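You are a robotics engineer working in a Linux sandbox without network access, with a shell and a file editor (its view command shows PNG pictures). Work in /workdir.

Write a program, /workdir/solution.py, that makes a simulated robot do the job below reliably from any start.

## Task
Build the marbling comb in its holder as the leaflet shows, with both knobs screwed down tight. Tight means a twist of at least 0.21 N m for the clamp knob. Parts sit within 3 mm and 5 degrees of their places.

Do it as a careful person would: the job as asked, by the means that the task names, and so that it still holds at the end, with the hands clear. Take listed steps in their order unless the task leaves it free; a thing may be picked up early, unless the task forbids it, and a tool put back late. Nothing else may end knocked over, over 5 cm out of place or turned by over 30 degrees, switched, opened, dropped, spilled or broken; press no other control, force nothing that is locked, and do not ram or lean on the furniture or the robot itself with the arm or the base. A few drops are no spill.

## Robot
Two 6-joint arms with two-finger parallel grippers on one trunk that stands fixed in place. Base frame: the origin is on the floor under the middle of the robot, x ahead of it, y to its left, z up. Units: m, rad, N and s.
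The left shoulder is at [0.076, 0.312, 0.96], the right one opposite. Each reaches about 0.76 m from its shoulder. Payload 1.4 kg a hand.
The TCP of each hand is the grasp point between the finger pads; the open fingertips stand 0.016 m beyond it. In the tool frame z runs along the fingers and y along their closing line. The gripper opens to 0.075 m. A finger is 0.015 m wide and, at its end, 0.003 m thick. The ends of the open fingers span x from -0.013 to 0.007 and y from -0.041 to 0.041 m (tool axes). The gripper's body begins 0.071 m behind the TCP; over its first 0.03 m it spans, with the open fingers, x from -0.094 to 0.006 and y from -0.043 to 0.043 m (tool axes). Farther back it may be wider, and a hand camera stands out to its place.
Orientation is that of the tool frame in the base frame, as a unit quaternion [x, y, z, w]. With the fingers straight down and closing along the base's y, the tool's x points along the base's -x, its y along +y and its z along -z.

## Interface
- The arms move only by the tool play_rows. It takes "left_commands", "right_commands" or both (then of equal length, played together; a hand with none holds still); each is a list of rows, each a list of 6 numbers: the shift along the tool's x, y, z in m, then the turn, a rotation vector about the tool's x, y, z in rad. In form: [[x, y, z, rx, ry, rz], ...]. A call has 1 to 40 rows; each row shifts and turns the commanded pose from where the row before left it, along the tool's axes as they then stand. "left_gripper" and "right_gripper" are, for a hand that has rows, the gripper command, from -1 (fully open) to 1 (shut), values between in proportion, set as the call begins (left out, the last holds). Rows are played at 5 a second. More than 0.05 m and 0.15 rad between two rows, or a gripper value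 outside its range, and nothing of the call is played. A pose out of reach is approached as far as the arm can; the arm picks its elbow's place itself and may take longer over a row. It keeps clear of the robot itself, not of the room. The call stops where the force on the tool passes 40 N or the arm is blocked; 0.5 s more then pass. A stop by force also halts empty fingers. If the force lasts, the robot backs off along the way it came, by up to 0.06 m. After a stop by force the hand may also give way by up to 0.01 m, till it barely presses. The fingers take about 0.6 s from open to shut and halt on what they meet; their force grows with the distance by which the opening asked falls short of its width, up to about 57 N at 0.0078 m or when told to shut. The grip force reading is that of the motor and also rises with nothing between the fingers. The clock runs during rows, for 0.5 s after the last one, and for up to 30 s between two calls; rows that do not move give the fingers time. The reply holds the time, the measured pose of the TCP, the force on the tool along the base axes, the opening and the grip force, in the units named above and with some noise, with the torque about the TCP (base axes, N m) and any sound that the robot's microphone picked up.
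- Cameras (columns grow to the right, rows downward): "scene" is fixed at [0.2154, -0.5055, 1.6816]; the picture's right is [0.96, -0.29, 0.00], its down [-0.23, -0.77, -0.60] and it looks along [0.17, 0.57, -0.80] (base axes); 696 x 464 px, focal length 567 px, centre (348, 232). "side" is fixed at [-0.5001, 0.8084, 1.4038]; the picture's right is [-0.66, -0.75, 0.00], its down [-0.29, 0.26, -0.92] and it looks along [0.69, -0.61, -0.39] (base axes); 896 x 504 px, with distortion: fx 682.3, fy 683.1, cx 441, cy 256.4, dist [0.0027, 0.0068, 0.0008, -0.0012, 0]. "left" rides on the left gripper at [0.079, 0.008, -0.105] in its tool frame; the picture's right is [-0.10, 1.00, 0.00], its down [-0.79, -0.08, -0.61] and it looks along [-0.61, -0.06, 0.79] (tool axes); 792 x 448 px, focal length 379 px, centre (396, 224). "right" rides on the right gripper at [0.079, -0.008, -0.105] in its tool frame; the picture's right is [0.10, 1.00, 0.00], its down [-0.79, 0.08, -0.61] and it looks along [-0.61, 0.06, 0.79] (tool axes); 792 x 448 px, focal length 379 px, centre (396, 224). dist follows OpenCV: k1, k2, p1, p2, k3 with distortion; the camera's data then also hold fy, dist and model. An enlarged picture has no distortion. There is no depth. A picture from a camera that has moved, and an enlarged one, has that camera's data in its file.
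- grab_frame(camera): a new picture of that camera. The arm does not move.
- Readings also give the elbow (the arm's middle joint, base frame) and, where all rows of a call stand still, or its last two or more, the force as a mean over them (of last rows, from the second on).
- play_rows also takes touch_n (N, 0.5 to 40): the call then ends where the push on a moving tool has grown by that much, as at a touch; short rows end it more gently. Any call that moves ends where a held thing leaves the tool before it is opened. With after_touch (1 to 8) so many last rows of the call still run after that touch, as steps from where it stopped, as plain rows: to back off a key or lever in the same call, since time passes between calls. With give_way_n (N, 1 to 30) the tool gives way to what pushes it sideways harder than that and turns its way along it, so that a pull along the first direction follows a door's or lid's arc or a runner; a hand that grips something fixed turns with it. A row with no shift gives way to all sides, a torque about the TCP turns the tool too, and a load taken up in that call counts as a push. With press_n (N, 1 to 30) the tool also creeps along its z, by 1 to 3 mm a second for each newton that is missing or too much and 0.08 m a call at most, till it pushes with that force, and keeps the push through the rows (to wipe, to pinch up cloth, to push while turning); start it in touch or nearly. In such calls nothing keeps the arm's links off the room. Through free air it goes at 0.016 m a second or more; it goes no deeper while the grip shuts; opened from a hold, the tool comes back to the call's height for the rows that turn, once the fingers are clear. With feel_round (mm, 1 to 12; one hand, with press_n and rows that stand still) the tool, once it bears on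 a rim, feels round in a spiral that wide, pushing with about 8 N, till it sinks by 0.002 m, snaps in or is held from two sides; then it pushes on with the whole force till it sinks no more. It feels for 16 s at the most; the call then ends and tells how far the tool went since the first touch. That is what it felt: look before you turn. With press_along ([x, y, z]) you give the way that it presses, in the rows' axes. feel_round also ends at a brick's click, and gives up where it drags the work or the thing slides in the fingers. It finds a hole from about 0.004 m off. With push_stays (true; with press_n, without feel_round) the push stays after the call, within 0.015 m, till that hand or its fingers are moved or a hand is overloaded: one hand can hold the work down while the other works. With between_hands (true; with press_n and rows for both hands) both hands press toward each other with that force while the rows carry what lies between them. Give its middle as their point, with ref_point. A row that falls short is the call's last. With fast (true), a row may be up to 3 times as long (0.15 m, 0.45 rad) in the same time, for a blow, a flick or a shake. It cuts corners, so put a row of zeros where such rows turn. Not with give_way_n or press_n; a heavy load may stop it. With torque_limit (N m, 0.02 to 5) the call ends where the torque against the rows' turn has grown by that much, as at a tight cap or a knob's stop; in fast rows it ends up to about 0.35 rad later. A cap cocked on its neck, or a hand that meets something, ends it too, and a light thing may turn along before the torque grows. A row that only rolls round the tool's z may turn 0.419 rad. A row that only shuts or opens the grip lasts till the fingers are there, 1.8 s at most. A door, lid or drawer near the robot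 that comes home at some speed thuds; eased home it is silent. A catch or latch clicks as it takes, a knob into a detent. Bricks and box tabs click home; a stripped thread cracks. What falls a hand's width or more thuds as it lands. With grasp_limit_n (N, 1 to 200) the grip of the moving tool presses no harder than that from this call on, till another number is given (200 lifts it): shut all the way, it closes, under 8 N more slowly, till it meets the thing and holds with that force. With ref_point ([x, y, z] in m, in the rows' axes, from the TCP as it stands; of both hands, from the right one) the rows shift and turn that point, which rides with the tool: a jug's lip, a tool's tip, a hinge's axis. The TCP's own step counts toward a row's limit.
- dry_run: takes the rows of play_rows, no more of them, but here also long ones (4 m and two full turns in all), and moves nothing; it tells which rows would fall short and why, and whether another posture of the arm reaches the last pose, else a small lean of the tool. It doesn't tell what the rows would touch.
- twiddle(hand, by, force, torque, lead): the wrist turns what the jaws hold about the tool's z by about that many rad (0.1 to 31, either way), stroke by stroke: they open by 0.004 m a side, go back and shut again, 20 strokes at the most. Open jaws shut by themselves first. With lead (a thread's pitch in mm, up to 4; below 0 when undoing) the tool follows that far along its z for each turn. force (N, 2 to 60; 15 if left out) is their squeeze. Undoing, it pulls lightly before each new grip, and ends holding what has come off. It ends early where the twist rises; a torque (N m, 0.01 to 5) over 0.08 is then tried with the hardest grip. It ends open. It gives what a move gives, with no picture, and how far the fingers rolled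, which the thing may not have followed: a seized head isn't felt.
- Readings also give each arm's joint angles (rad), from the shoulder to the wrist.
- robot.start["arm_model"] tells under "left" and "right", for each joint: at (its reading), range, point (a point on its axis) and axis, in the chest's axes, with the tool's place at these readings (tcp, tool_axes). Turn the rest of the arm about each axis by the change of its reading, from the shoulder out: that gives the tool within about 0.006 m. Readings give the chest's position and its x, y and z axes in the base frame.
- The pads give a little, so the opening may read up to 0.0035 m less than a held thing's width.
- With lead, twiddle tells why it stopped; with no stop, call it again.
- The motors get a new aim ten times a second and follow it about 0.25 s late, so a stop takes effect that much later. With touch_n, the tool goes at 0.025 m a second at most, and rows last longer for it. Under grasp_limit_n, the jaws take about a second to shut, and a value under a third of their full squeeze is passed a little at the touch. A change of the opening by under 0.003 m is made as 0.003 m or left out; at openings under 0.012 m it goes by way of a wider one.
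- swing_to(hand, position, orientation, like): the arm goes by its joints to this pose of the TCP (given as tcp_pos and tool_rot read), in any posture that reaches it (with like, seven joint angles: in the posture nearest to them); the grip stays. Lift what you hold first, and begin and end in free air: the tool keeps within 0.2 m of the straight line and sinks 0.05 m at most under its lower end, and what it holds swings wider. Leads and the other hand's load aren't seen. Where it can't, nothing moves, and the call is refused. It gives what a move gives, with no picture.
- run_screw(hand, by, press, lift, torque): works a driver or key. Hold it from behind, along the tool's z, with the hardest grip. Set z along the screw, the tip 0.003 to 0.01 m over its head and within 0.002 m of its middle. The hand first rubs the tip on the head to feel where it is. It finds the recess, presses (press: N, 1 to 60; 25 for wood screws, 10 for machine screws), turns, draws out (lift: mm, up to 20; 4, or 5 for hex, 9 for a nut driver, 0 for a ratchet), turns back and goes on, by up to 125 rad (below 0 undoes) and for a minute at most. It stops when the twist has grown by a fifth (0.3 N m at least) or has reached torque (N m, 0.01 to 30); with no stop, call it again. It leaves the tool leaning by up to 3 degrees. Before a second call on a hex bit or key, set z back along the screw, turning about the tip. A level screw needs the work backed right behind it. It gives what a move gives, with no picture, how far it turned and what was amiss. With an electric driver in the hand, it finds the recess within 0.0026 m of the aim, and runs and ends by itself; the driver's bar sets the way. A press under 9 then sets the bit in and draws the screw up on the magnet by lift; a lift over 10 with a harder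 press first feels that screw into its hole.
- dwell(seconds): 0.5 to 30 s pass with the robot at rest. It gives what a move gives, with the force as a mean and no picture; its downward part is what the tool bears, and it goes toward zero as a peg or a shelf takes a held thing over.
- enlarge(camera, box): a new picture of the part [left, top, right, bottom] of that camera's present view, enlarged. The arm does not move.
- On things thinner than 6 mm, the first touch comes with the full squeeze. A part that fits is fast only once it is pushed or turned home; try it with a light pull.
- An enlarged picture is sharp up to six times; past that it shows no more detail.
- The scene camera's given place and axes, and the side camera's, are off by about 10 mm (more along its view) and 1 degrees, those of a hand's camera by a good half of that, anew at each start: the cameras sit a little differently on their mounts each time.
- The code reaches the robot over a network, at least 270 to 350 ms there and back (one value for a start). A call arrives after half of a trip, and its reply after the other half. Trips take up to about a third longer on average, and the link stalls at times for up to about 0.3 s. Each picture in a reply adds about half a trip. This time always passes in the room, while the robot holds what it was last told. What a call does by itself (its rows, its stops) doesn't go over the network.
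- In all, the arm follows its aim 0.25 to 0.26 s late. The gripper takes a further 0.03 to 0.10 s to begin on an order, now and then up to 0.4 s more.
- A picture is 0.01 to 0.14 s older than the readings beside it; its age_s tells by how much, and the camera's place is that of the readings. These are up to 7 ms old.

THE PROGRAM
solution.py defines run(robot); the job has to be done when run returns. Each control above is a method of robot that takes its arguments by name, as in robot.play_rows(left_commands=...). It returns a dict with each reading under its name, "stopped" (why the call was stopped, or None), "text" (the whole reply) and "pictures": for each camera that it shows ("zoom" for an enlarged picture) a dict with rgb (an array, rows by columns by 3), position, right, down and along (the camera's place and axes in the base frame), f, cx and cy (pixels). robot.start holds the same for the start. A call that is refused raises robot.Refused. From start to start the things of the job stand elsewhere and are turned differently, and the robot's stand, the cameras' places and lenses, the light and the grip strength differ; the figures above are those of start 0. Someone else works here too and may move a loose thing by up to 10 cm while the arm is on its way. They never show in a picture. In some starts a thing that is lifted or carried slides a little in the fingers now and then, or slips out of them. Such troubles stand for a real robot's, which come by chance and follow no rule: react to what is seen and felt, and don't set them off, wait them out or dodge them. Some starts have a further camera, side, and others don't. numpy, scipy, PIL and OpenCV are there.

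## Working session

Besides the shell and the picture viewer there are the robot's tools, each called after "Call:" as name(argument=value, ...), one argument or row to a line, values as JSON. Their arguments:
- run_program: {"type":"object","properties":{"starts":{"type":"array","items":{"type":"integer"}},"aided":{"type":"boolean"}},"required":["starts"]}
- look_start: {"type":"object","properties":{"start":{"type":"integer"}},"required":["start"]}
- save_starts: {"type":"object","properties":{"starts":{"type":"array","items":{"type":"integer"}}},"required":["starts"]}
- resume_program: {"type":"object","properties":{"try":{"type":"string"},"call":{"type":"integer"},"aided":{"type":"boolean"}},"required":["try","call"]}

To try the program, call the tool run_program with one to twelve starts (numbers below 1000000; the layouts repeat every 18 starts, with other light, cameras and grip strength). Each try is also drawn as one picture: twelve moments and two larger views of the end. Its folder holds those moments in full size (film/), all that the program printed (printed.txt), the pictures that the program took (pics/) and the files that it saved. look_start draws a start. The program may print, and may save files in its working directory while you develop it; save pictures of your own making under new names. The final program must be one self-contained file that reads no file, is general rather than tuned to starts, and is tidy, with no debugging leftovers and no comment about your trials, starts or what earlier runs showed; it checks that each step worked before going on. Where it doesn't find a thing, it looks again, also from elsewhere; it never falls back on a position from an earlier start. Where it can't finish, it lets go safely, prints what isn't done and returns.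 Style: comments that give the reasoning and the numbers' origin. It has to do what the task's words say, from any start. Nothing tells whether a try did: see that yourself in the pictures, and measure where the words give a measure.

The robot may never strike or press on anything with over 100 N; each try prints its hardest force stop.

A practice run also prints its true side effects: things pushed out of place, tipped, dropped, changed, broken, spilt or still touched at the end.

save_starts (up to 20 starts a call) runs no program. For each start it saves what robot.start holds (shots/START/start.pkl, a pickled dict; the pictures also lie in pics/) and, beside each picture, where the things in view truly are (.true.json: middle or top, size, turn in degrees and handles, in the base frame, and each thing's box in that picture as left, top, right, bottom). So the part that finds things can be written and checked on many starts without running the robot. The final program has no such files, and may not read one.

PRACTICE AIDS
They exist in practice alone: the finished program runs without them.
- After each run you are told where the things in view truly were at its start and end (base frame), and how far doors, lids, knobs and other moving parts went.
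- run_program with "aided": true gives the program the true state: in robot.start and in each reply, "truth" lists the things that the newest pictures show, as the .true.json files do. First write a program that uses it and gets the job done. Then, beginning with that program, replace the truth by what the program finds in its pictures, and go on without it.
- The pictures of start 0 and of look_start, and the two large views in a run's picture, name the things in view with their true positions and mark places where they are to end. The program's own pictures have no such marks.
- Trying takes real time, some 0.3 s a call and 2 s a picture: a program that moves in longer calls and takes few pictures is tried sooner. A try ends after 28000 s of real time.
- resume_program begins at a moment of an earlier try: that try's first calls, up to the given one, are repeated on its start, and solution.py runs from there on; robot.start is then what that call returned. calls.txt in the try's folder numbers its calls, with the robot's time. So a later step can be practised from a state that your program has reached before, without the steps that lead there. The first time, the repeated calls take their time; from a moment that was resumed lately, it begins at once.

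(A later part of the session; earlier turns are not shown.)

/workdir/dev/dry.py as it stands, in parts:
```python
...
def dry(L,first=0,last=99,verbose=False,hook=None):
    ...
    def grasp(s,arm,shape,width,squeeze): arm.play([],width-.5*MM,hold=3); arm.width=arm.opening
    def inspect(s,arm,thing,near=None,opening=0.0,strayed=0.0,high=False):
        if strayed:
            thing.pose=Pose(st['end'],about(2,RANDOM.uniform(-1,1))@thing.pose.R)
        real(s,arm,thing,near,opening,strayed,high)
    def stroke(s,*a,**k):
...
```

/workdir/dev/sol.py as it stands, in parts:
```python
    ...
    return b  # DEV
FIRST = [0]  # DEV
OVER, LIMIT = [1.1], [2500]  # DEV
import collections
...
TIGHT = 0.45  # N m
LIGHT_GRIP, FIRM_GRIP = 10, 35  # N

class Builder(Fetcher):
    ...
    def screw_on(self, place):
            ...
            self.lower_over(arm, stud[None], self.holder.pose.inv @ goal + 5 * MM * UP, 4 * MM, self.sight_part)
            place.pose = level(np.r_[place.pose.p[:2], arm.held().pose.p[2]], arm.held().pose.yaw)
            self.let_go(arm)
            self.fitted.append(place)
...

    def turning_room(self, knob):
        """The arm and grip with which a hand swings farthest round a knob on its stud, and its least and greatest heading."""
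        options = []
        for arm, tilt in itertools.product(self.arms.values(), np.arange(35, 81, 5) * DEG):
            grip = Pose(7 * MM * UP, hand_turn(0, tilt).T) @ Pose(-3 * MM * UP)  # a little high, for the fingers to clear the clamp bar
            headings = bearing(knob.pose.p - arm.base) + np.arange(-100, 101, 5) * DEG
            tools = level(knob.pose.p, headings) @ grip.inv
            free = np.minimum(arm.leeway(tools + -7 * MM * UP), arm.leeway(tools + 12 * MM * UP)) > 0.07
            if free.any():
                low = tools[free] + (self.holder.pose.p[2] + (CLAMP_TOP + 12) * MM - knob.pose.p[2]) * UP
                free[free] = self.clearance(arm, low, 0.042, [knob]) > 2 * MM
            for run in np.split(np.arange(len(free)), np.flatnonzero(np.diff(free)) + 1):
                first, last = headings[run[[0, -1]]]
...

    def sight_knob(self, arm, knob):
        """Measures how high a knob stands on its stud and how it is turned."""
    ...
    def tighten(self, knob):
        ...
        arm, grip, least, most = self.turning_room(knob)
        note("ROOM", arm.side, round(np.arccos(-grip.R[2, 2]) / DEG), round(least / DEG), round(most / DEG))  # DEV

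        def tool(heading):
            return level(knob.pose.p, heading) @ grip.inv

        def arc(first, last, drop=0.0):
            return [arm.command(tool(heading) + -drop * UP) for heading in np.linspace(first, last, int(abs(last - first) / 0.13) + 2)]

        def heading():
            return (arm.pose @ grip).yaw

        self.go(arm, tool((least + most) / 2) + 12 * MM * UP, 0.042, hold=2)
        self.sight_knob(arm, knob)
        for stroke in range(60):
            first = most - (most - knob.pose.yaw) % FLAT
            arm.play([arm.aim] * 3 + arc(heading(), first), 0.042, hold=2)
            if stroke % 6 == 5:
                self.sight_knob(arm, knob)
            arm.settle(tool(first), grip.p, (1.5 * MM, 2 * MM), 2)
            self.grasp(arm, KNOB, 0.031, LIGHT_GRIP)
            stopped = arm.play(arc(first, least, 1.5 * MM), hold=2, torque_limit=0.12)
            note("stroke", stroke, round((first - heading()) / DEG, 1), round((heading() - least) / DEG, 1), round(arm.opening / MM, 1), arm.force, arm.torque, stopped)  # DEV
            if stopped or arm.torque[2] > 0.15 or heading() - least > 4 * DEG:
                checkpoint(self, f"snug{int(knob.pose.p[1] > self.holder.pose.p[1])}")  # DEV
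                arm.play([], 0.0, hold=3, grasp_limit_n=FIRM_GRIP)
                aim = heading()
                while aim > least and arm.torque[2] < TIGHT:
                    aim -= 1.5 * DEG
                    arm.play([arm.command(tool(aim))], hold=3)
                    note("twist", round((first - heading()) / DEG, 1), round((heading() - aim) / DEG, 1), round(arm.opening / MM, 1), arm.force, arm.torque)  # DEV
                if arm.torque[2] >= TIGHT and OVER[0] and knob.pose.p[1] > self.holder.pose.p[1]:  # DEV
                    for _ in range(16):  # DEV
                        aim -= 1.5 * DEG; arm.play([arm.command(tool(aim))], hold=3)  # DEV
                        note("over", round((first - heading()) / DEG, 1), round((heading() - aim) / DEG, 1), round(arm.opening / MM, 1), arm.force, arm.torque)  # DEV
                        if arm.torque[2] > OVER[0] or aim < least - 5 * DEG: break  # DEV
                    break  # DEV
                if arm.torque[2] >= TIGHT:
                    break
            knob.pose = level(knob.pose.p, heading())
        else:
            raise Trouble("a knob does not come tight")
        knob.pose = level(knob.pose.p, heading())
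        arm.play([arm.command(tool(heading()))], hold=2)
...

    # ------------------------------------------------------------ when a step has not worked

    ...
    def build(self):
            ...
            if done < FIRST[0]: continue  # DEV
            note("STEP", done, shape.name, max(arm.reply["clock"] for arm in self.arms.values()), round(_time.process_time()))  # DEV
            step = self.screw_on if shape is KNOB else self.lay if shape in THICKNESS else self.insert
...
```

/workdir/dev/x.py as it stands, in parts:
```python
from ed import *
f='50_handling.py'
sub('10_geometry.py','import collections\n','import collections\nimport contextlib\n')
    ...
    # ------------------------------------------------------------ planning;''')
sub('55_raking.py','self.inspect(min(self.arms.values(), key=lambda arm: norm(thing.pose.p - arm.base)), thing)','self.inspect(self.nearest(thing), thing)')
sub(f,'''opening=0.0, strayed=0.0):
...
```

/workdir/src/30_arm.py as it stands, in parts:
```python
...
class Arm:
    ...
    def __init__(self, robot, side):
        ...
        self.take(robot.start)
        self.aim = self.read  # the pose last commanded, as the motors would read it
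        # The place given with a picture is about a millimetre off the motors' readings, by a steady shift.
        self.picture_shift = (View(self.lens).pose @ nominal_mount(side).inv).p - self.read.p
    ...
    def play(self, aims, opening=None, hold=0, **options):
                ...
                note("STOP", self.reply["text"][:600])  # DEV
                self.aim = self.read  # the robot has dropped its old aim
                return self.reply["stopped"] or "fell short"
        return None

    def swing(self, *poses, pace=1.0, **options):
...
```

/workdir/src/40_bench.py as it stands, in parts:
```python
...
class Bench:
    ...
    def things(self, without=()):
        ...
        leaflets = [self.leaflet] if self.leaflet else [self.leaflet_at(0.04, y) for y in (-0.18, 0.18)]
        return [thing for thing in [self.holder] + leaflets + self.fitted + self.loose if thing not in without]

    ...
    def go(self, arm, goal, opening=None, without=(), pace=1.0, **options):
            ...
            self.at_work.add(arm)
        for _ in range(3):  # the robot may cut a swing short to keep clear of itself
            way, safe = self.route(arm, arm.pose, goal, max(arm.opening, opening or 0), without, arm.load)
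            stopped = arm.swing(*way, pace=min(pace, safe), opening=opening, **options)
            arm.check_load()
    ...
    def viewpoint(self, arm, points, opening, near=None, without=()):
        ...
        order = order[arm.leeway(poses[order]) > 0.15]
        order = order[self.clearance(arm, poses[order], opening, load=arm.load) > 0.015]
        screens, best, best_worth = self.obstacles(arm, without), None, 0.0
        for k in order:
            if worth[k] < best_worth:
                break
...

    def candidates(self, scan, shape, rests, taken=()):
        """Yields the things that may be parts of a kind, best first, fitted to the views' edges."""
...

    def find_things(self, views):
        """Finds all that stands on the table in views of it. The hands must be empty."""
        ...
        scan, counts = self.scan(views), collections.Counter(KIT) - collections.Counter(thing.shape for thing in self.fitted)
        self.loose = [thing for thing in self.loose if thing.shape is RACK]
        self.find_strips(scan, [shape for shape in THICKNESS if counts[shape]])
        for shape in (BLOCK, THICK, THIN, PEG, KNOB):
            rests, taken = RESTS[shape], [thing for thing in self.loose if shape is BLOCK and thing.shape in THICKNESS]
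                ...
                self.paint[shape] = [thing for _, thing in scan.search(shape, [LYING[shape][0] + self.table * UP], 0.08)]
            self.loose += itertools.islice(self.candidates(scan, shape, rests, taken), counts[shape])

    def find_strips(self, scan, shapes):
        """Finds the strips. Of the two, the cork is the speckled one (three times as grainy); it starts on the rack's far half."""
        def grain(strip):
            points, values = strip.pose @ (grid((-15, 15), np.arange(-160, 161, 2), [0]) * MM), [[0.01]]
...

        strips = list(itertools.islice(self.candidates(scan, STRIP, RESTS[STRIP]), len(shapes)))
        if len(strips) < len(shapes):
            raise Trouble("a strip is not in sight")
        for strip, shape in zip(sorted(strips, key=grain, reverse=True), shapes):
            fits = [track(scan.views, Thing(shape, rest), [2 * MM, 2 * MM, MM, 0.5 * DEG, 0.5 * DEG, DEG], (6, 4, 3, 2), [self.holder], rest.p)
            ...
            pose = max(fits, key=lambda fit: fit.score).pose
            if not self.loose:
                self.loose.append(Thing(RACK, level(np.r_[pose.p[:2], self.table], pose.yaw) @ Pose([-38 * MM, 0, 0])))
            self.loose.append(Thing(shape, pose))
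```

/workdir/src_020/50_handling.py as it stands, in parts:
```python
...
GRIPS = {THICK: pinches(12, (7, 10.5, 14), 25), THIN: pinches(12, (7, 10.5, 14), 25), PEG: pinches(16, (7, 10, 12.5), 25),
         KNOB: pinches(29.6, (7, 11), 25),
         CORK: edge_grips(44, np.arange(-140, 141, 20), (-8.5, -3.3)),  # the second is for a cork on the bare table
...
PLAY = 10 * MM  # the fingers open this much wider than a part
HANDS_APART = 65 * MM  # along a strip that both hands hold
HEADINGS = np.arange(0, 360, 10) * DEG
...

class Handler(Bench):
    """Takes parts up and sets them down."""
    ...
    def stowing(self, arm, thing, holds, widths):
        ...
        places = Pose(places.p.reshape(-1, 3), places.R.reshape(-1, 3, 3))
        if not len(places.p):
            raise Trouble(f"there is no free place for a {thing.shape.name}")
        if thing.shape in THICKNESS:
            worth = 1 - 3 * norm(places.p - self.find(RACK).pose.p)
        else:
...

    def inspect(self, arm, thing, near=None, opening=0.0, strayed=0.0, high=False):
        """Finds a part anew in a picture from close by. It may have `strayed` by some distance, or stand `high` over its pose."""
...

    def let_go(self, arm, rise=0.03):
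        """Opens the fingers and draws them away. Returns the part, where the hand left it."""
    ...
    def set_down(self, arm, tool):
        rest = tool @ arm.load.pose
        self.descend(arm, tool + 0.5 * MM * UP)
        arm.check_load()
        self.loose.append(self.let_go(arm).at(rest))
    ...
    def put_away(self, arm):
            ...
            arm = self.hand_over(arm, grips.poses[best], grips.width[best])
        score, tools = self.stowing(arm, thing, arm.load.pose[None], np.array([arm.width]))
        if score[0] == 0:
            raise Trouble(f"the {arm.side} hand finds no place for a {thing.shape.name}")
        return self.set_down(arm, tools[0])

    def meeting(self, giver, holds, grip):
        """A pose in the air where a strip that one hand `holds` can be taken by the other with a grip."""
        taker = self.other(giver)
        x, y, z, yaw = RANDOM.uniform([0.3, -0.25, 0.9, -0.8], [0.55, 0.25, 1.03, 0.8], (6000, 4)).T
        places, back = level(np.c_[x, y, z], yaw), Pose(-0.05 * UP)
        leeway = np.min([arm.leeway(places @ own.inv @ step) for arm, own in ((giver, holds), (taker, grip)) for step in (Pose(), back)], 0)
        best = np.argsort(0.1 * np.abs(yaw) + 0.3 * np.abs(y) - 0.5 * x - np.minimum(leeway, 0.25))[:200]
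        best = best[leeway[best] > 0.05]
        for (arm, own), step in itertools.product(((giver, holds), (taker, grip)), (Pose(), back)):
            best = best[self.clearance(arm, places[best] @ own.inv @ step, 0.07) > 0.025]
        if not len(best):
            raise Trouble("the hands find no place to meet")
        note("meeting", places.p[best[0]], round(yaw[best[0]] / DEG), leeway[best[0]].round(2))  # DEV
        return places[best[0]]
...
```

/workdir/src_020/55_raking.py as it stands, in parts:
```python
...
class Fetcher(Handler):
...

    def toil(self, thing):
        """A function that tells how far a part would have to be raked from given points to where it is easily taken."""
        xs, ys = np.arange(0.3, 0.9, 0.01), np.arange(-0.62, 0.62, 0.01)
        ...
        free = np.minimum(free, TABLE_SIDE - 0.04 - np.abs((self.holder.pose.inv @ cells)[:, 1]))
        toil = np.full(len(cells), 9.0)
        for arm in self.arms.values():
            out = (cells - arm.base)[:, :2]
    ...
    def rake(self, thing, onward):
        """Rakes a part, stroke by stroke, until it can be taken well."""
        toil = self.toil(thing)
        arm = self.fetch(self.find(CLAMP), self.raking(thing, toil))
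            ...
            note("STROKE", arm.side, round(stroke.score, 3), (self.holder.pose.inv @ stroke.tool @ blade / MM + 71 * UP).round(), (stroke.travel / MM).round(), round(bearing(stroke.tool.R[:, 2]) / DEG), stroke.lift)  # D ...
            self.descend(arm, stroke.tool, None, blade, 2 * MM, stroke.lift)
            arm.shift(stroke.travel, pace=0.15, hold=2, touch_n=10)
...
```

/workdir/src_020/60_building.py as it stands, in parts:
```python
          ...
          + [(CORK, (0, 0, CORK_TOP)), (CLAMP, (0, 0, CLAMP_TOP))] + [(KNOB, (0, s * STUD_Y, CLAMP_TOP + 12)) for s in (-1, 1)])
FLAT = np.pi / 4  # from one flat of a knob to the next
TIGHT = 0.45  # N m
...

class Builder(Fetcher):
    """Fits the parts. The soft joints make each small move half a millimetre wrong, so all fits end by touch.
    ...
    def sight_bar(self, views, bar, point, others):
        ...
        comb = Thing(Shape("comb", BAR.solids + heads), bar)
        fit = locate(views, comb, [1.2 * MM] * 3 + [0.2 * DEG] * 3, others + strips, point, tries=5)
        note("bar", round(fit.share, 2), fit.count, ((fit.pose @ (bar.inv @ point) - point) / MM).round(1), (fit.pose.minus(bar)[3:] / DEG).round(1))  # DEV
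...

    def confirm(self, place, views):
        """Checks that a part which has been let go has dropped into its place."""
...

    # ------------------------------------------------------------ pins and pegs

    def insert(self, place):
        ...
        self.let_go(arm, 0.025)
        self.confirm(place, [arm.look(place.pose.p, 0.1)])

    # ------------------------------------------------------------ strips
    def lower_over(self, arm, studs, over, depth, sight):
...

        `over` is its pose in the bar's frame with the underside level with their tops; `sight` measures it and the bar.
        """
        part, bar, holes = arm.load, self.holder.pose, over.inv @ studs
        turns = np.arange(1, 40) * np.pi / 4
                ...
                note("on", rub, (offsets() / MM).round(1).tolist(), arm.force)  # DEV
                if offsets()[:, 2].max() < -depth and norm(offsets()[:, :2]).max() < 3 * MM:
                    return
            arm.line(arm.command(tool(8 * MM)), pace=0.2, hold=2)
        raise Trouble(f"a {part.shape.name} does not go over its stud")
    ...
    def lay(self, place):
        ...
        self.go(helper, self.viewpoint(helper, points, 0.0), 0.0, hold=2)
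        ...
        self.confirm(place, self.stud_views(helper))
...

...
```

View /workdir/v/k.png

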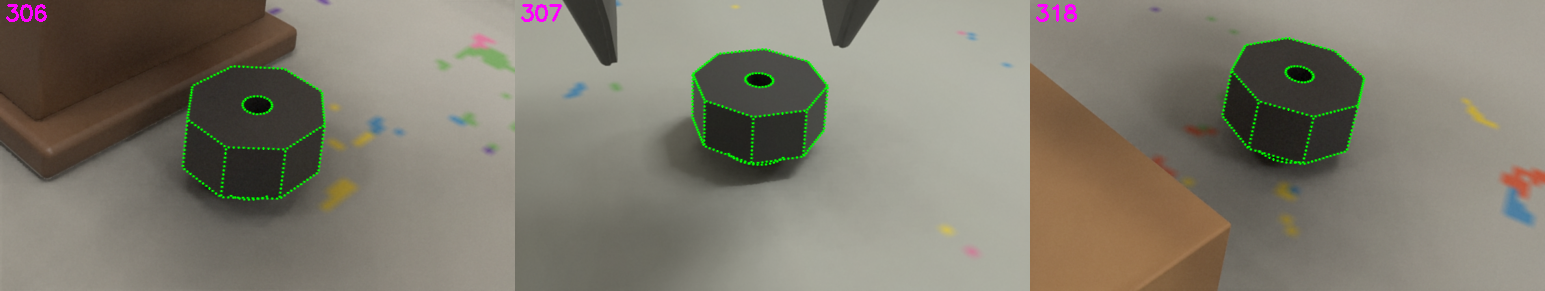

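```bash
cd /workdir; cat dev/o3.txt | tail -n +13; cat > dev/p1.py <<'EOF'
from ed import *
# C counter
sub('25_parts.py','''KIT = {''','''# A counter 0.9 m high stands just off the table's near left corner; in the pin bar's frame, with 15 mm to spare.
COUNTER = Shape("counter", [box((-600, -255), (520, 760), (-71, 105))])
COUNTER.skin = COUNTER.skin[np.unique((COUNTER.skin / (10 * MM)).round(), axis=0, return_index=True)[1]]

KIT = {''')
sub('40_bench.py','''        return [thing for thing in [self.holder] + leaflets + self.fitted + self.loose if thing not in without]''',
'''        fixed = [self.holder, Thing(COUNTER, self.holder.pose)] + leaflets
        return [thing for thing in fixed + self.fitted + self.loose if thing not in without]''')
# D aim
sub('30_arm.py','''        self.aim = self.read  # the pose last commanded, as the motors would read it
''','''        self.aim, self.rests = self.read, 0  # the pose last commanded, as the motors would read it
''')
sub('30_arm.py','''                self.aim = self.read  # the robot has dropped its old aim
                return self.reply["stopped"] or "fell short"
        return None
''','''                if not self.reply["stopped"] and norm(self.force) > 8:  # the aim still holds and makes the arm press
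                    self.line(self.read)
                    return "it has met something"
                self.aim, self.rests = self.read, 0  # the robot has dropped its old aim
                return self.reply["stopped"] or "fell short"
        return None

    def find_aim(self):
        """After a stop the aim is only roughly known. At rest in free air it lies at the tool, give or take 2 mm."""
        if norm(self.force) < 8:
            self.rests += 1
            change = self.read.minus(self.aim) / min(self.rests, 5)
            self.aim = self.aim.turned(change[3:], self.aim.p) + change[:3]
''')
sub('40_bench.py','''keep clear of itself
            way, safe''','''keep clear of itself
            arm.find_aim()
            way, safe''')
# viewpoint: lazily
sub('40_bench.py','''        order = order[self.clearance(arm, poses[order], opening, load=arm.load) > 0.015]
        screens, best, best_worth = self.obstacles(arm, without), None, 0.0
        for k in order:
''','''        free = (k for some in np.array_split(order, 20)
                for k in some[self.clearance(arm, poses[some], opening, load=arm.load) > 0.015])
        screens, best, best_worth = self.obstacles(arm, without), None, 0.0
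        for k in free:
''')
# misses, strips
between('40_bench.py','    def candidates(','    def find_things','''    def candidates(self, scan, shape, rests, count, taken=()):
        """The things that are most likely parts of a kind, fitted to the views' edges."""
        small, misses, found = len(shape.skin) < 500, [miss for miss in self.misses if miss.shape is shape], []
        search = scan.search(shape, [rest + self.table * UP for rest in rests], 0.08 if small else 0.3, taken)
        for score, thing in itertools.islice(search, count and count + len(misses)):
            spread = [3 * MM, 3 * MM, 1.5 * MM, DEG, DEG, 12 * DEG] if small else [4 * MM, 4 * MM, 2 * MM, 0.5 * DEG, 0.5 * DEG, 2 * DEG]
            fit = track(scan.views, thing, spread, (3, 2) if small else (8, 5, 3, 2), [self.holder], thing.pose.p)
            note("candidate", shape.name, round(score, 2), round(fit.share, 2), fit.count, (self.holder.pose.inv @ fit.pose.p / MM).round(), round(fit.pose.yaw / DEG))  # DEV
            found.append((score * 0.5 ** sum(norm(miss.pose.p - fit.pose.p) < 0.015 for miss in misses), thing.at(fit.pose)))
        return [thing for _, thing in sorted(found, key=lambda entry: -entry[0])[:count]]

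''')
sub('40_bench.py','''itertools.islice(self.candidates(scan, shape, rests, taken), counts[shape])''','''self.candidates(scan, shape, rests, counts[shape], taken)''')
sub('40_bench.py','''        self.loose = [thing for thing in self.loose if thing.shape is RACK]
        self.find_strips(scan, [shape for shape in THICKNESS if counts[shape]])
''','''        known = [thing for thing in self.loose if thing.shape in THICKNESS and thing not in self.misses]
        self.loose = [thing for thing in self.loose if thing.shape is RACK]
        self.find_strips(scan, [shape for shape in THICKNESS if counts[shape]], known)
''')
sub('40_bench.py','''def find_strips(self, scan, shapes):
        """Finds the strips. Of the two, the cork is the speckled one (three times as grainy); it starts on the rack's far half."""
        def grain(strip):''','''def find_strips(self, scan, shapes, known):
        """Finds the strips. Unless one lies where it is known, the cork is told by its speckles: it is three times as grainy."""
        def corkiness(strip):
            return sum(1 if old.shape is CORK else -1 for old in known if norm(old.pose.p - strip.pose.p) < 0.025) + grain(strip)

        def grain(strip):''')
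sub('40_bench.py','list(itertools.islice(self.candidates(scan, STRIP, RESTS[STRIP]), len(shapes)))','self.candidates(scan, STRIP, RESTS[STRIP], len(shapes))')
sub('40_bench.py','sorted(strips, key=grain, reverse=True)','sorted(strips, key=corkiness, reverse=True)')
sub('40_bench.py','''            if not self.loose:
''','''            if not self.loose:  # the cork starts on the rack's far half
''')
# inspect, descend, take
between('50_handling.py','    def inspect(','    def let_go','''    def view_of(self, arm, thing, near=None, opening=0.0, strayed=0.0):
        """Goes and takes a picture of a part from close by, and of the table as far round it as it may have `strayed`."""
        shape, strip = thing.shape, thing.shape in THICKNESS
        points = thing.pose @ (shape.skin[::len(shape.skin) // 30] if strip else shape.patches[0][1])
        if strayed:
            points = np.r_[points, thing.pose.p + ring(0.6 * strayed / MM, 0)]
        self.go(arm, self.viewpoint(arm, points, opening, near, [thing]), None if arm.load else opening, hold=2)
        return arm.look(thing.pose @ (-0.01 * UP), 0.42 if strip else 0.13 + 2 * strayed)

    def inspect(self, arm, thing, near=None, opening=0.0, strayed=0.0):
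        """Finds a loose part anew."""
        view, shape, pose = self.view_of(arm, thing, near, opening, strayed), thing.shape, thing.pose
        others = self.things([thing]) + ([arm.held()] if arm.load else [])
        if strayed:
            def moved(x):
                return thing.pose.turned(x[..., 2:] * UP, thing.pose.p) + x * [1, 1, 0]

            pose = moved(anneal(lambda x: colour_match(view, moved(x), shape.patches) - norm(x[:, :2]), [strayed, strayed, np.pi])[0])
        if shape in THICKNESS:
            guesses = sorted(strip_rests(thing, self.table), key=lambda rest: norm((rest.minus(pose) * [1, 1, 1, 0.03, 0.03, 0])))
            guesses, spread = guesses + [pose], [3, 4, 1.5, 0.4, 1.5, 0.7]
        elif shape is KNOB:
            guesses, spread = [pose @ level((0, 0, 0), a * DEG) for a in (0, 22.5)], [2, 2, 0.7, 0.3, 0.3, 6]
        elif standing(thing):
            guesses, spread = [pose], [2, 2, 0.7, 1.5, 1.5, 0]
        else:  # from afar the head is found more surely than the way that the shaft points
            guesses, spread = [pose.turned(a * DEG * UP, pose.p) for a in (0, 45, -45, 90, -90, 135, -135, 180)], [0.7, 2, 2, 9, 1, 0]
        best = best_of([view], thing, guesses, spread, others)
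        colour = colour_match(view, best.pose, shape.patches[:1], unseen=0.6)
        note("inspect", shape.name, round(best.share, 2), best.count, round(colour, 2), (best.pose.minus(thing.pose) / UNITS).round(1), "at", (self.holder.pose.inv @ best.pose.p / MM + 71 * UP).round(1))  # DEV
        keep(view, thing.at(best.pose))  # DEV
        if best.share < (0.66 if colour > 0.25 else 0.85):
            self.misses.append(thing)
            raise Trouble(f"a {shape.name} is not where it was")
        thing.pose = best.pose

    def descend(self, arm, pose, point=0.01 * UP, within=0.9 * MM):
        """Comes straight down to a tool pose that is under the hand, and settles a point of the tool there."""
        def gap():
            return arm.pose @ point - pose @ point

        arm.settle(pose + gap()[2] * UP, point, (2 * MM, 5 * MM), 2)
        for _ in range(3):  # the joints' friction can pass for a touch
            if not arm.line(arm.aim_for(pose + 2 * MM * UP), pace=0.3, hold=2, touch_n=12):
                break
        if norm(gap()) < 8 * MM:
            arm.settle(pose, point, (within, 0.9 * MM), 5)
        if norm(gap()) > within + 3 * MM:
            raise Trouble(f"something is in the way of the {arm.side} hand")

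    def grasp(self, arm, shape, width, squeeze):
        arm.play([], 0.0, hold=3, grasp_limit_n=squeeze)
        note("took", shape.name, round(width / MM, 1), round(arm.opening / MM, 1))  # DEV
        if abs(arm.opening - width + 1.2 * MM) > 3 * MM:  # the pads give a little
            arm.play([], max(width, arm.opening) + PLAY, hold=3)
            raise Trouble(f"the {arm.side} fingers missed a {shape.name}")
        arm.width = arm.opening

    def hover(self, arm, thing, tool, opening):
        """Brings the open fingers right over a part, by sight. Returns the tool's pose for taking it.

        The joints' play leaves a hand up to 4 mm to one side, and a knob that one finger meets first tips over.
        """
        self.go(arm, tool + HOVER, opening, hold=2)
        for _ in range(4):
            point = tool @ (0.01 * UP)
            view = arm.look(point, 0.15)
            fit = locate([view], thing, [1.5 * MM, 1.5 * MM, MM] + [0.5 * DEG] * 3, self.things([thing]), point, by_colour=False, tries=2)
            shift = fit.pose @ (thing.pose.inv @ point) - point
            note("hover", round(fit.share, 2), fit.count, (shift / MM).round(1), (tool.R.T @ (arm.pose.p - tool.p - shift - HOVER) / MM).round(1))  # DEV
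            keep(view, thing.at(fit.pose))  # DEV
            if fit.share < 0.7:
                if colour_match(view, thing.pose, thing.shape.patches[:1], unseen=0.6) < 0.08:
                    raise Trouble(f"a {thing.shape.name} has been moved")
                break
            thing.pose, tool = thing.pose + shift, tool + shift
            if abs((arm.pose.p - tool.p - HOVER) @ tool.R[:, 1]) < (1.2 if thing.shape is KNOB else 2.2) * MM:
                break
            arm.line(arm.aim_for(tool + HOVER), hold=2)
        return tool

    def take(self, thing, plan):
        arm = plan.arm
        self.descend(arm, self.hover(arm, thing, plan.tool, plan.width + PLAY))
        try:
            self.grasp(arm, thing.shape, plan.width, SQUEEZE[thing.shape])
        except Trouble:
            self.misses.append(thing)
            raise
        self.loose.remove(thing)
        arm.load = thing.at(plan.grip)
        arm.rise(0.04, pace=0.3)
        arm.check_load()

''')
sub('50_handling.py','''class Handler(Bench):''','''def best_of(views, thing, guesses, spread, others, by_colour=True):
    """The best fit of a part from several guesses at its pose. A knob fits well at any turn, so all are tried for it."""
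    fits = []
    for guess in guesses:
        fits.append(locate(views, thing.at(guess), in_own_axes(guess, spread), others, by_colour=by_colour, tries=4))
        if fits[-1].share > 0.88 and thing.shape is not KNOB:
            break
    return max(fits, key=lambda fit: fit.score)


class Handler(Bench):''')
sub('50_handling.py','''HANDS_APART = ''','''HOVER = 25 * MM * UP
HANDS_APART = ''')
sub('50_handling.py','''        self.descend(arm, tool + 0.5 * MM * UP)
''','''        self.go(arm, tool + HOVER, hold=1)
        with contextlib.suppress(Trouble):  # a part that has slid in the fingers touches down early
            self.descend(arm, tool + 0.5 * MM * UP)
''')
sub('50_handling.py','''        score, tools = self.stowing(arm, thing, arm.load.pose[None], np.array([arm.width]))
        if score[0] == 0:
            raise Trouble(f"the {arm.side} hand finds no place for a {thing.shape.name}")
        return self.set_down(arm, tools[0])
''','''        score, tools = self.stowing(arm, thing, arm.load.pose[None], np.array([arm.width]))
        return self.set_down(arm, tools[0] if score[0] else self.lowering(arm))

    def lowering(self, arm):
        """Where no usual rest is in reach: a tool pose with the held part just over the table, as flat as can be."""
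        x, y, heading, tilt, roll = RANDOM.uniform([TABLE_FRONT + 0.07, -0.42, -2, -0.7, -1.6], [0, 0.42, 2, 1.3, 1.6], (20000, 5)).T
        skin = arm.load.shape.skin[::len(arm.load.shape.skin) // 30]
        parts = Pose(self.holder.pose @ np.c_[x, y, 0 * x], hand_turn(heading, tilt) @ about(2, roll) @ arm.load.pose.R)
        heights = (parts @ skin)[..., 2]
        parts = (parts + np.outer(self.table + 2 * MM - heights.min(1), UP))[np.argsort(np.ptp(heights, axis=1))]
        parts = parts[self.reach(arm, parts @ arm.load.pose.inv, 0.03) > 0.3]
        parts = parts[np.min([thing.distance(parts @ skin).min(-1) for thing in self.things()], 0) > 0.015]
        tools = parts @ arm.load.pose.inv
        tools = tools[self.room(arm, tools, np.full(len(tools.p), arm.width + PLAY), 0.03) > 0.5]
        if not len(tools.p):
            raise Trouble(f"the {arm.side} hand finds no place for a {arm.load.shape.name}")
        return tools[0]
''')
sub('50_handling.py','''        if not len(places.p):
            raise Trouble(f"there is no free place for a {thing.shape.name}")
        if thing.shape in THICKNESS:
            worth''','''        if not len(places.p):
            return np.zeros(len(widths)), None
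        if thing.shape in THICKNESS:
            worth''')
sub('50_handling.py','''KNOB: pinches(29.6, (7, 11), 25)''','''KNOB: pinches(29.6, (5, 8), 25)''')
# F
sub('55_raking.py','''    def toil(self, thing):
        """A function that tells how far a part would have to be raked from given points to where it is easily taken."""''','''    def toil(self, thing, arms):
        """A function that tells how far a part would have to be raked from given points for one of the arms to take it easily."""''')
sub('55_raking.py','''        toil = np.full(len(cells), 9.0)
        for arm in self.arms.values():''','''        toil = np.full(len(cells), 9.0)
        for arm in arms:''')
sub('55_raking.py','toil = self.toil(thing)','toil = self.toil(thing, [arm for arm, scores in zip(self.arms.values(), onward) if scores.any()])')
sub('55_raking.py','''            self.descend(arm, stroke.tool, None, blade, 2 * MM, stroke.lift)''','''            self.go(arm, stroke.tool + stroke.lift * UP, hold=1)
            self.descend(arm, stroke.tool, blade, 2 * MM)''')
# B
between('60_building.py','    def confirm(','    # ------------------------------------------------------------ pins and pegs','''    def sight_seat(self, place, views, bar):
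        """The pose of a part that is in its place or up to 15 mm over it, or None if the views do not show it there.

        It is measured against the bar in the same views, as the joints' play shifts both by up to 4 mm.
        """
        shape, back = place.shape, self.holder.pose.inv
        shift = self.sight_bar(views, bar, place.pose.p, [place.at(bar @ back @ place.pose)]) @ back
        others = [thing.at(shift @ thing.pose) for thing in [self.holder] + self.fitted if thing is not place]
        seat = shift @ place.pose
        spins, spread = ((0, FLAT / 2), [0.7, 0.7, 2, 1, 1, 6]) if shape is KNOB else ((0,), [0.7, 0.7, 2, 1.5, 1, 0.3])
        guesses = [seat @ level(rise * MM * UP, spin) for rise in (0, 5, 10, 15) for spin in spins]
        fit = best_of(views, place, guesses, spread, others, by_colour=False)
        colour = shape in (THICK, THIN, PEG) and colour_match(views[0], seat, shape.patches[:1])
        note("seated", shape.name, round(fit.share, 2), fit.count, round(colour, 2), (fit.pose.minus(seat) / UNITS).round(1))  # DEV
        for view in views:  # DEV
            keep(view, place.at(fit.pose))  # DEV
        return shift.inv @ fit.pose if fit.share > 0.7 else place.pose if colour > 0.4 else None

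    def confirm(self, place, views, bar):
        """Checks that a part which has been let go is down in its place."""
        seen = self.sight_seat(place, views, bar)
        if seen is None or (seen @ tops(place.shape) - place.pose @ tops(place.shape))[:, 2].max() > HOME:
            raise Trouble(f"a {place.shape.name} does not seem to sit in its place")

''')
sub('60_building.py','''class Builder(Fetcher):''','''def tops(shape):
    """The points of a part by which it is judged to be home, and pressed there."""
    return grid([0], (-110, 110), [0]) * MM if shape in THICKNESS else HEAD / 2 * MM * UP[None]


class Builder(Fetcher):''')
sub('60_building.py','''FLAT = np.pi''','''HOME = 2.2 * MM  # a part may stand this high over its place: the 3 mm allowed, less the error of measuring it
FLAT = np.pi''')
sub('60_building.py','''        self.confirm(place, [arm.look(place.pose.p, 0.1)])
''','''        self.confirm(place, [arm.look(place.pose.p, 0.13)], bar)
        self.fitted.append(place)
''')
sub('60_building.py','''        self.confirm(place, self.stud_views(helper))
''','''        self.confirm(place, self.stud_views(helper), bar)
        self.fitted.append(place)
''')
sub('60_building.py','''        self.lower_over(arm, STUD_TOPS, over, 3 * MM, self.sight_strip)''','''        bar = self.lower_over(arm, STUD_TOPS, over, 3 * MM, self.sight_strip)''')
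sub('60_building.py','''.max() < 3 * MM:
                    return
''','''.max() < 3 * MM:
                    return bar
''')
sub('60_building.py','''`sight` measures it and the bar.
''','''`sight` measures it and the bar.
        Returns the bar's pose as last seen.
''')
sub('60_building.py','fit = locate(views, comb, [1.2 * MM] * 3','fit = locate(views, comb, [1.5 * MM] * 3')
between('60_building.py','        self.descend(arm, tools[score.argmax()], 0.0)','    def empty_hands','''        tool = tools[score.argmax()]
        self.go(arm, tool + HOVER, 0.0, hold=1)
        self.descend(arm, tool)
        arm.shift(-(depth + 0.012) * UP, pace=0.2, hold=1, touch_n=8)
        arm.line(arm.command(tool + HOVER), pace=0.4)

    def review(self, place):
        """Looks whether a part has got to its place after all, and presses it home if it stands high."""
        self.fitted, points = [thing for thing in self.fitted if thing is not place], tops(place.shape)
        for _ in range(3):
            seen = self.sight_seat(place, [self.view_of(self.nearest(place), place)], self.holder.pose)
            if seen is None:
                return
            heights = (seen @ points - place.pose @ points)[:, 2]
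            if place.shape is KNOB or heights.max() < HOME:
                self.fitted.append(place)
                return
            self.press((seen @ points)[heights.argmax()], heights.max())
        raise Trouble(f"a {place.shape.name} does not go home")

''')
EOF
cd dev; python p1.py; cd ..; python build.py lib; grep -n "place.pose\|knob.pose" src/60_building.py | sed -n '14,60p' | cut -c1-170
```

```text
12 22 22 [('rack', 6), ('cork strip', 6)] 0.0
13 22 22 [] 0.0
14 22 22 [] 0.0
15 22 22 [] 0.0
16 22 22 [('knob', 5)] 0.0
17 22 22 [] 0.0
285:        view, others = arm.look(knob.pose.p, 0.15), self.things([knob])
286:        fits = [locate([view], knob.at(knob.pose @ level((0, 0, 0), yaw)), [MM, MM, 2 * MM, DEG, DEG, 6 * DEG], others, by_colour=False, tries=4)
289:        note("knob", round(fit.share, 2), fit.count, (self.holder.pose.inv @ fit.pose.p / MM).round(1), round(wrap(fit.pose.yaw - knob.pose.yaw, FLAT) / DEG, 1))  # D
293:        knob.pose = level(np.r_[knob.pose.p[:2], fit.pose.p[2]], fit.pose.yaw)
301:            return level(knob.pose.p, heading) @ grip.inv
312:            first = most - (most - knob.pose.yaw) % FLAT
321:                checkpoint(self, f"snug{int(knob.pose.p[1] > self.holder.pose.p[1])}")  # DEV
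328:                if arm.torque[2] >= TIGHT and OVER[0] and knob.pose.p[1] > self.holder.pose.p[1]:  # DEV
336:            knob.pose = level(knob.pose.p, heading())
339:        knob.pose = level(knob.pose.p, heading())
345:        if (self.holder.pose.inv @ knob.pose.p)[2] > (CLAMP_TOP + 12 + 3) * MM:
369:            heights = (seen @ points - place.pose @ points)[:, 2]
```

```bash
cd /workdir; cat > dev/p1.py <<'EOF'
from ed import *
sub('60_building.py','''            place.pose = level(np.r_[place.pose.p[:2], arm.held().pose.p[2]], arm.held().pose.yaw)
''','')
between('60_building.py','    def turning_room(','        for arm, tilt in','''    def turning_room(self, place):
        """The arm and grip with which a hand swings farthest round a knob on its stud, and its least and greatest heading."""
        options = []
''')
sub('60_building.py','''            headings = bearing(knob.pose.p - arm.base) + np.arange(-100, 101, 5) * DEG
            tools = level(knob.pose.p, headings) @ grip.inv
            free = np.minimum(arm.leeway(tools + -7 * MM * UP), arm.leeway(tools + 12 * MM * UP)) > 0.07
            if free.any():
                low = tools[free] + (self.holder.pose.p[2] + (CLAMP_TOP + 12) * MM - knob.pose.p[2]) * UP
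                free[free] = self.clearance(arm, low, 0.042, [knob]) > 2 * MM
''','''            headings = bearing(place.pose.p - arm.base) + np.arange(-100, 101, 5) * DEG
            tools = level(place.pose.p, headings) @ grip.inv
            free = np.minimum(arm.leeway(tools + -2 * MM * UP), arm.leeway(tools + 18 * MM * UP)) > 0.07
            free[free] = self.clearance(arm, tools[free], KNOB_OPENING, [place]) > 2 * MM
''')
between('60_building.py','    def sight_knob(','        note("ROOM"','''    def sight_knob(self, arm, place):
        """A knob's pose on its stud, as high and as turned as a hand's camera shows it."""
        view = arm.look(place.pose.p, 0.15)
        guesses = [place.pose @ level(rise * MM * UP, spin) for rise in (1, 5) for spin in (0, FLAT / 2)]
        fit = best_of([view], place, guesses, [1.5, 1.5, 1.5, 1, 1, 6], self.things([place]), by_colour=False)
        note("knob", round(fit.share, 2), fit.count, ((fit.pose.p - place.pose.p) / MM).round(1), round(wrap(fit.pose.yaw, FLAT) / DEG, 1))  # DEV
        keep(view, place.at(fit.pose))  # DEV
        if fit.share < 0.7:
            raise Trouble("a knob is not seen on its stud")
        return level(np.r_[place.pose.p[:2], fit.pose.p[2]], fit.pose.yaw)

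    def tighten(self, place):
        """Screws a knob down. The hand is tilted, so it can't roll: it swings round the stud, stroke by stroke."""
        arm, grip, least, most = self.turning_room(place)
''')
between('60_building.py','        def tool(heading):\n            return level(knob','    # ------------------------------------------------------------ when a step','''        def tool(heading):
            return level(knob.p, heading) @ grip.inv

        def arc(first, last, drop=0.0):
            return [arm.command(tool(heading) + -drop * UP) for heading in np.linspace(first, last, int(abs(last - first) / 0.13) + 2)]

        def heading():
            return (arm.pose @ grip).yaw

        knob = place.pose + 18 * MM * UP
        self.go(arm, tool((least + most) / 2), KNOB_OPENING, hold=2)
        knob = self.sight_knob(arm, place)
        for stroke in range(60):
            first = most - (most - knob.yaw) % FLAT
            arm.play([arm.aim] * 3 + arc(heading(), first), KNOB_OPENING, hold=2)
            arm.find_aim()
            if stroke % 6 == 5:
                knob = self.sight_knob(arm, place)
            arm.settle(tool(first), grip.p, (1.5 * MM, 2 * MM), 2)
            self.grasp(arm, KNOB, 0.031, LIGHT_GRIP)
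            stopped = arm.play(arc(first, least, 1.5 * MM), hold=2, torque_limit=0.12)
            note("stroke", stroke, round((first - heading()) / DEG, 1), round((heading() - least) / DEG, 1), round(arm.opening / MM, 1), arm.force, arm.torque, stopped)  # DEV
            if stopped or arm.torque[2] > 0.15 or heading() - least > 4 * DEG:
                checkpoint(self, f"snug{int(knob.p[1] > self.holder.pose.p[1])}")  # DEV
                arm.play([], 0.0, hold=3, grasp_limit_n=FIRM_GRIP)
                aim = heading()
                while aim > least and arm.torque[2] < TIGHT:
                    aim -= 1.5 * DEG
                    arm.play([arm.command(tool(aim))], hold=3)
                    note("twist", round((first - heading()) / DEG, 1), round((heading() - aim) / DEG, 1), round(arm.opening / MM, 1), arm.force, arm.torque)  # DEV
                if arm.torque[2] >= TIGHT and OVER[0] and knob.p[1] > self.holder.pose.p[1]:  # DEV
                    for _ in range(16):  # DEV
                        aim -= 1.5 * DEG; arm.play([arm.command(tool(aim))], hold=3)  # DEV
                        note("over", round((first - heading()) / DEG, 1), round((heading() - aim) / DEG, 1), round(arm.opening / MM, 1), arm.force, arm.torque)  # DEV
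                        if arm.torque[2] > OVER[0] or aim < least - 5 * DEG: break  # DEV
                    break  # DEV
                if arm.torque[2] >= TIGHT:
                    break
            knob = level(knob.p, heading())
        else:
            raise Trouble("a knob does not come tight")
        arm.play([arm.command(tool(heading()))], hold=2)
        arm.play([], KNOB_OPENING, hold=3)
        arm.rise(0.03, hold=2)
        self.confirm(place, [arm.look(place.pose.p, 0.15)], self.holder.pose)

''')
sub('60_building.py','''LIGHT_GRIP, FIRM_GRIP''','''KNOB_OPENING = 42 * MM  # wide enough to swing round a knob's corners
LIGHT_GRIP, FIRM_GRIP''')
sub('05_dev.py','''FIRST = [0]  # DEV
OVER, LIMIT = [1.1], [2500]  # DEV''','''FIRST = [0]  # DEV
OVER, LIMIT = [0], [3000]  # DEV''')
sub('90_run.py','round(_time.process_time()))','round(_time.process_time()), __import__("resource").getrusage(0).ru_maxrss // 1024)')
EOF
cd dev; python p1.py; cd ..; python build.py lib; cd dev; sed -i 's/strayed=0.0,high=False/strayed=0.0/; s/near,opening,strayed,high/near,opening,strayed/' dry.py
cat > t46.py <<'EOF'
from sv import *
import sol
sol.note=lambda *a: print(*a) if a[:2]==('candidate','knob') else 0
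b,V=bench(6); b.misses=[Thing(KNOB,Pose())]*2; b.find_things(V)
old,_=work(6); print([(old.holder.pose.inv@t.pose.p/MM).round() for t in old.loose if t.shape is KNOB])
EOF
OMP_NUM_THREADS=1 python t46.py & OMP_NUM_THREADS=1 F=13 python dry.py 10 | cut -c1-900; wait
```

```text
candidate knob 0.71 0.5 747 [-181.  366.  -60.] 19
candidate knob 0.51 0.27 74 [-322.  471.  -33.] 8
candidate knob 0.49 0.62 439 [ 51. -94. -58.] 29
candidate knob 0.49 0.18 122 [-298. -390.  -60.] -1
[array([-184.,  365.,  -59.]), array([ 50., -94., -59.])]
10 ok 464s 186c 58v cpu31 13:guider0.65> 14:guidel0.67> ~r0.104 16:clampl0.3 T65:93 T75:93 GAP (-0.003, ['persist', 'lay'], '16') LEE (0.16, ['view_of', 'go'], '15')
```

```bash
cd /workdir; cat > dev/p1.py <<'EOF'
from ed import *
between('40_bench.py','    def candidates(','    def find_things','''    def on_table(self, point):
        x, y, _ = self.holder.pose.inv @ point
        return x > TABLE_FRONT and y < TABLE_SIDE

    def candidates(self, scan, shape, rests, count, taken=()):
        """The things that are most likely parts of a kind, by their colours and their fit to the views' edges."""
        small, misses, found = len(shape.skin) < 500, [miss for miss in self.misses if miss.shape is shape], []
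        search = scan.search(shape, [rest + self.table * UP for rest in rests], 0.08 if small else 0.3, taken)
        search = (entry for entry in search if self.on_table(entry[1].pose.p))
        for score, thing in itertools.islice(search, count and count + small + len(misses)):
            spread = [3 * MM, 3 * MM, 1.5 * MM, DEG, DEG, 12 * DEG] if small else [4 * MM, 4 * MM, 2 * MM, 0.5 * DEG, 0.5 * DEG, 2 * DEG]
            fit = track(scan.views, thing, spread, (3, 2) if small else (8, 5, 3, 2), [self.holder], thing.pose.p)
            note("candidate", shape.name, round(score, 2), round(fit.share, 2), fit.count, (self.holder.pose.inv @ fit.pose.p / MM).round(), round(fit.pose.yaw / DEG))  # DEV
            doubts = sum(norm(miss.pose.p - fit.pose.p) < 0.015 for miss in misses)
            found.append((score * fit.share * 0.5 ** doubts, thing.at(fit.pose)))
        return [thing for _, thing in sorted(found, key=lambda entry: -entry[0])[:count]]

''')
EOF
cd dev; python p1.py; cd ..; python build.py lib; cd dev; cat > t43.py <<'EOF'
from sv import *
import sol
for L in map(int,sys.argv[1:]):
    C={}
    sol.note=lambda *a: C.setdefault(a[1],[]).append(round(float(a[2]*a[3]),2)) if a[0]=='candidate' else 0
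    old,_=work(L); b,V=bench(L); b.find_things(V); bad=[]
    for t in old.loose:
        d=min([norm(t.pose.p-u.pose.p) for u in b.loose if u.shape is t.shape]+[9])
        if d>0.005: bad.append((t.shape.name,round(d/MM)))
    print(L,len(old.loose),len(b.loose),bad,[(s.name[:5],sorted(C[s.name])[::-1][KIT[s]-1:]) for s in (THICK,THIN,PEG,KNOB)],flush=True)
EOF
./all.sh t43.py
```

```text
0 22 22 [] [('thick', [0.31]), ('thin ', [0.28]), ('guide', [0.12, 0.03]), ('knob', [0.35, 0.09])]
1 22 22 [] [('thick', [0.3]), ('thin ', [0.3, 0.04]), ('guide', [0.13, 0.04]), ('knob', [0.36, 0.06])]
2 22 22 [('cork strip', 7)] [('thick', [0.34, 0.07]), ('thin ', [0.3]), ('guide', [0.13]), ('knob', [0.25, 0.08])]
3 22 22 [] [('thick', [0.23]), ('thin ', [0.26]), ('guide', [0.18]), ('knob', [0.35, 0.14])]
4 22 22 [] [('thick', [0.3, 0.08]), ('thin ', [0.27]), ('guide', [0.17]), ('knob', [0.44, 0.14])]
5 22 22 [] [('thick', [0.26]), ('thin ', [0.33]), ('guide', [0.14]), ('knob', [0.43, 0.14])]
6 22 22 [] [('thick', [0.3, 0.04]), ('thin ', [0.29]), ('guide', [0.13, 0.04]), ('knob', [0.3, 0.11])]
7 22 22 [] [('thick', [0.32]), ('thin ', [0.28]), ('guide', [0.17]), ('knob', [0.47, 0.16])]
8 22 22 [] [('thick', [0.33]), ('thin ', [0.3]), ('guide', [0.07, 0.04]), ('knob', [0.36, 0.13])]
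9 22 22 [] [('thick', [0.34]), ('thin ', [0.31, 0.04]), ('guide', [0.14]), ('knob', [0.37, 0.12])]
10 22 22 [] [('thick', [0.34]), ('thin ', [0.31]), ('guide', [0.08]), ('knob', [0.33, 0.15])]
11 22 22 [] [('thick', [0.33, 0.08]), ('thin ', [0.32]), ('guide', [0.15]), ('knob', [0.38, 0.1])]
12 22 22 [('rack', 6), ('cork strip', 6)] [('thick', [0.31, 0.06]), ('thin ', [0.29]), ('guide', [0.09, 0.04]), ('knob', [0.25, 0.17])]
13 22 22 [] [('thick', [0.39]), ('thin ', [0.37]), ('guide', [0.17]), ('knob', [0.32, 0.16])]
14 22 22 [] [('thick', [0.36, 0.11]), ('thin ', [0.39, 0.13]), ('guide', [0.14]), ('knob', [0.41, 0.11])]
15 22 22 [] [('thick', [0.31]), ('thin ', [0.3, 0.08]), ('guide', [0.14]), ('knob', [0.4, 0.14])]
16 22 22 [('knob', 5)] [('thick', [0.31]), ('thin ', [0.31, 0.04]), ('guide', [0.16]), ('knob', [0.23, 0.22])]
17 22 22 [] [('thick', [0.32]), ('thin ', [0.29]), ('guide', [0.12]), ('knob', [0.4, 0.14])]
```

```bash
cd /workdir; sed -i 's/0.08 if small else 0.3, taken/0.05 if small else 0.3, taken/' src/40_bench.py; python build.py lib; cd dev; time F=13 ./all.sh dry.py | cut -c1-330
```

```text
0 ok 425s 155c 52v cpu37 14:clampl0.14 ~l0.025 14:guidel0.64> 16:clampr0.33 T45:137 T50:136 GAP (-0.0044, ['fetch_strip', 'hand_over'], '15') LEE (-0.04, ['empty_hands', 'rise'], '18')
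1 ok 420s 164c 54v cpu27 14:guidel0.71> ~l0.096 16:clampl0.36 T55:93 T45:96 GAP (-0.0044, ['fetch_strip', 'hand_over'], '16') LEE (-0.0, ['park', 'go'], '15')
2 ok 460s 175c 56v cpu33 ~r0.094 13:guider0.53> 14:guider0.55> 15:knobr0.41 16:clampr0.36 T45:139 T45:96 GAP (-0.0044, ['fetch_strip', 'hand_over'], '16') LEE (0.0, ['park', 'go'], '15')
3 ok 478s 188c 58v cpu29 13:guider0.67> 14:guidel0.62> ~l0.099 16:clampl0.37 T50:93 T45:96 GAP (-0.0044, ['fetch_strip', 'hand_over'], '16') LEE (-0.0, ['park', 'go'], '15')
4 ok 340s 125c 46v cpu21 16:clampr0.36 T45:139 T45:99 GAP (-0.0044, ['fetch_strip', 'hand_over'], '16') LEE (-0.0, ['hand_over', 'go'], '15')
5 ok 399s 147c 50v cpu27 13:guider0.65> 14:guidel0.64> 16:clampr0.36 T50:139 T55:137 GAP (-0.0044, ['fetch_strip', 'hand_over'], '15') LEE (-0.0, ['park', 'go'], '15')
6 ok 720s 277c 92v cpu96 13:clampr0.45 ~r0.1 13:guider0.66> 14:guider0.33> 15:clampr0.21 ~r0.032 ~r0.02 ~r0.014 !!15 a knob is out of reach bring_knobs_near/fetch 15:clampr0.1 !!15 a knob is out of reach bring_knobs_near/fetch 15:clampr0.1 ~r0.0 ~r0.005 16:clampr0.37 T45:93 T45:93 GAP (-0.0049, ['fetch_strip', 'hand_over'], '15'
7 ok 380s 145c 50v cpu14 16:clampl0.36 T55:136 T45:137 GAP (-0.0046, ['fetch_strip', 'hand_over'], '15') LEE (-0.03, ['empty_hands', 'rise'], '18')
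8 ok 490s 190c 58v cpu48 13:clampl0.44> 13:clampr0.45 ~r0.082 13:guider0.49> 14:guidel0.66> 16:clampl0.36 T45:96 T45:137 GAP (-0.0044, ['fetch_strip', 'hand_over'], '16') LEE (0.01, ['empty_hands', 'rise'], '18')
9 ok 522s 203c 61v cpu40 ~l0.099 ~l0.101 14:guidel0.65> 15:clampr0.29 ~r0.062 16:clampr0.37 T60:93 T45:93 GAP (-0.0045, ['fetch_strip', 'hand_over'], '16') LEE (0.06, ['empty_hands', 'rise'], '18')
10 ok 460s 186c 58v cpu27 13:guider0.65> 14:guidel0.67> ~r0.102 16:clampl0.3 T65:93 T75:93 GAP (-0.003, ['persist', 'lay'], '16') LEE (0.16, ['view_of', 'go'], '14')
11 ok 538s 203c 61v cpu69 13:guider0.6> ~r0.096 ~r0.081 ~r0.074 16:clampr0.36 T45:136 T45:96 GAP (-0.0044, ['fetch_strip', 'hand_over'], '16') LEE (0.07, ['hand_over', 'go'], '16')
12 ok 455s 182c 56v cpu16 14:guidel0.66> 16:clampr0.35> 16:clampl0.36 T55:93 18:knobl0.45> T80:93 GAP (-0.0074, ['fetch_strip', 'hand_over'], '16') LEE (0.09, ['park', 'go'], '15')
13 ok 521s 202c 60v cpu47 14:guidel0.44> 15:clampr0.39 ~r0.064 ~r0.043 ~r0.098 16:clampr0.36 T45:96 18:knobr0.78> T60:93 GAP (-0.0044, ['fetch_strip', 'hand_over'], '16') LEE (0.07, ['hand_over', 'go'], '16')
14 ok 647s 244c 67v cpu57 13:clampr0.18 ~r0.043 ~r0.021 ~r0.012 ~r0.03 ~r0.021 13:guider0.63> 14:guidel0.42> 15:clampr0.33 ~r0.047 ~r0.006 16:clampl0.37 T45:93 T55:93 GAP (-0.003, ['persist', 'lay'], '16') LEE (0.09, ['fetch', 'rake'], '13')
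15 ok 339s 123c 46v cpu12 16:clampl0.37 T45:93 T50:93 GAP (-0.0044, ['fetch_strip', 'hand_over'], '16') LEE (0.11, ['persist', 'lay'], '15')
16 ok 524s 204c 60v cpu49 13:guider0.41> 15:clampr0.42> 15:clampr0.43 ~r0.083 ~r0.061 ~r0.079 16:clampr0.37 T45:93 T45:93 GAP (-0.0044, ['fetch_strip', 'hand_over'], '16') LEE (-0.02, ['empty_hands', 'rise'], '18')
17 ok 453s 177c 56v cpu30 13:guider0.65> ~r0.094 15:knobl0.29 16:clampl0.37 T45:93 T45:93 GAP (-0.0064, ['fetch_strip', 'hand_over'], '15') LEE (0.07, ['empty_hands', 'rise'], '18')
real	5m48.682s
user	11m17.011s
sys	0m1.099s
```

```bash
cd /workdir; cat > dev/e20.py <<'EOF'
FIRST[0], OVER[0], LIMIT[0] = 13, 1.1, 1400
EOF
python build.py dev/e20.py
```

```text
(no output)
```

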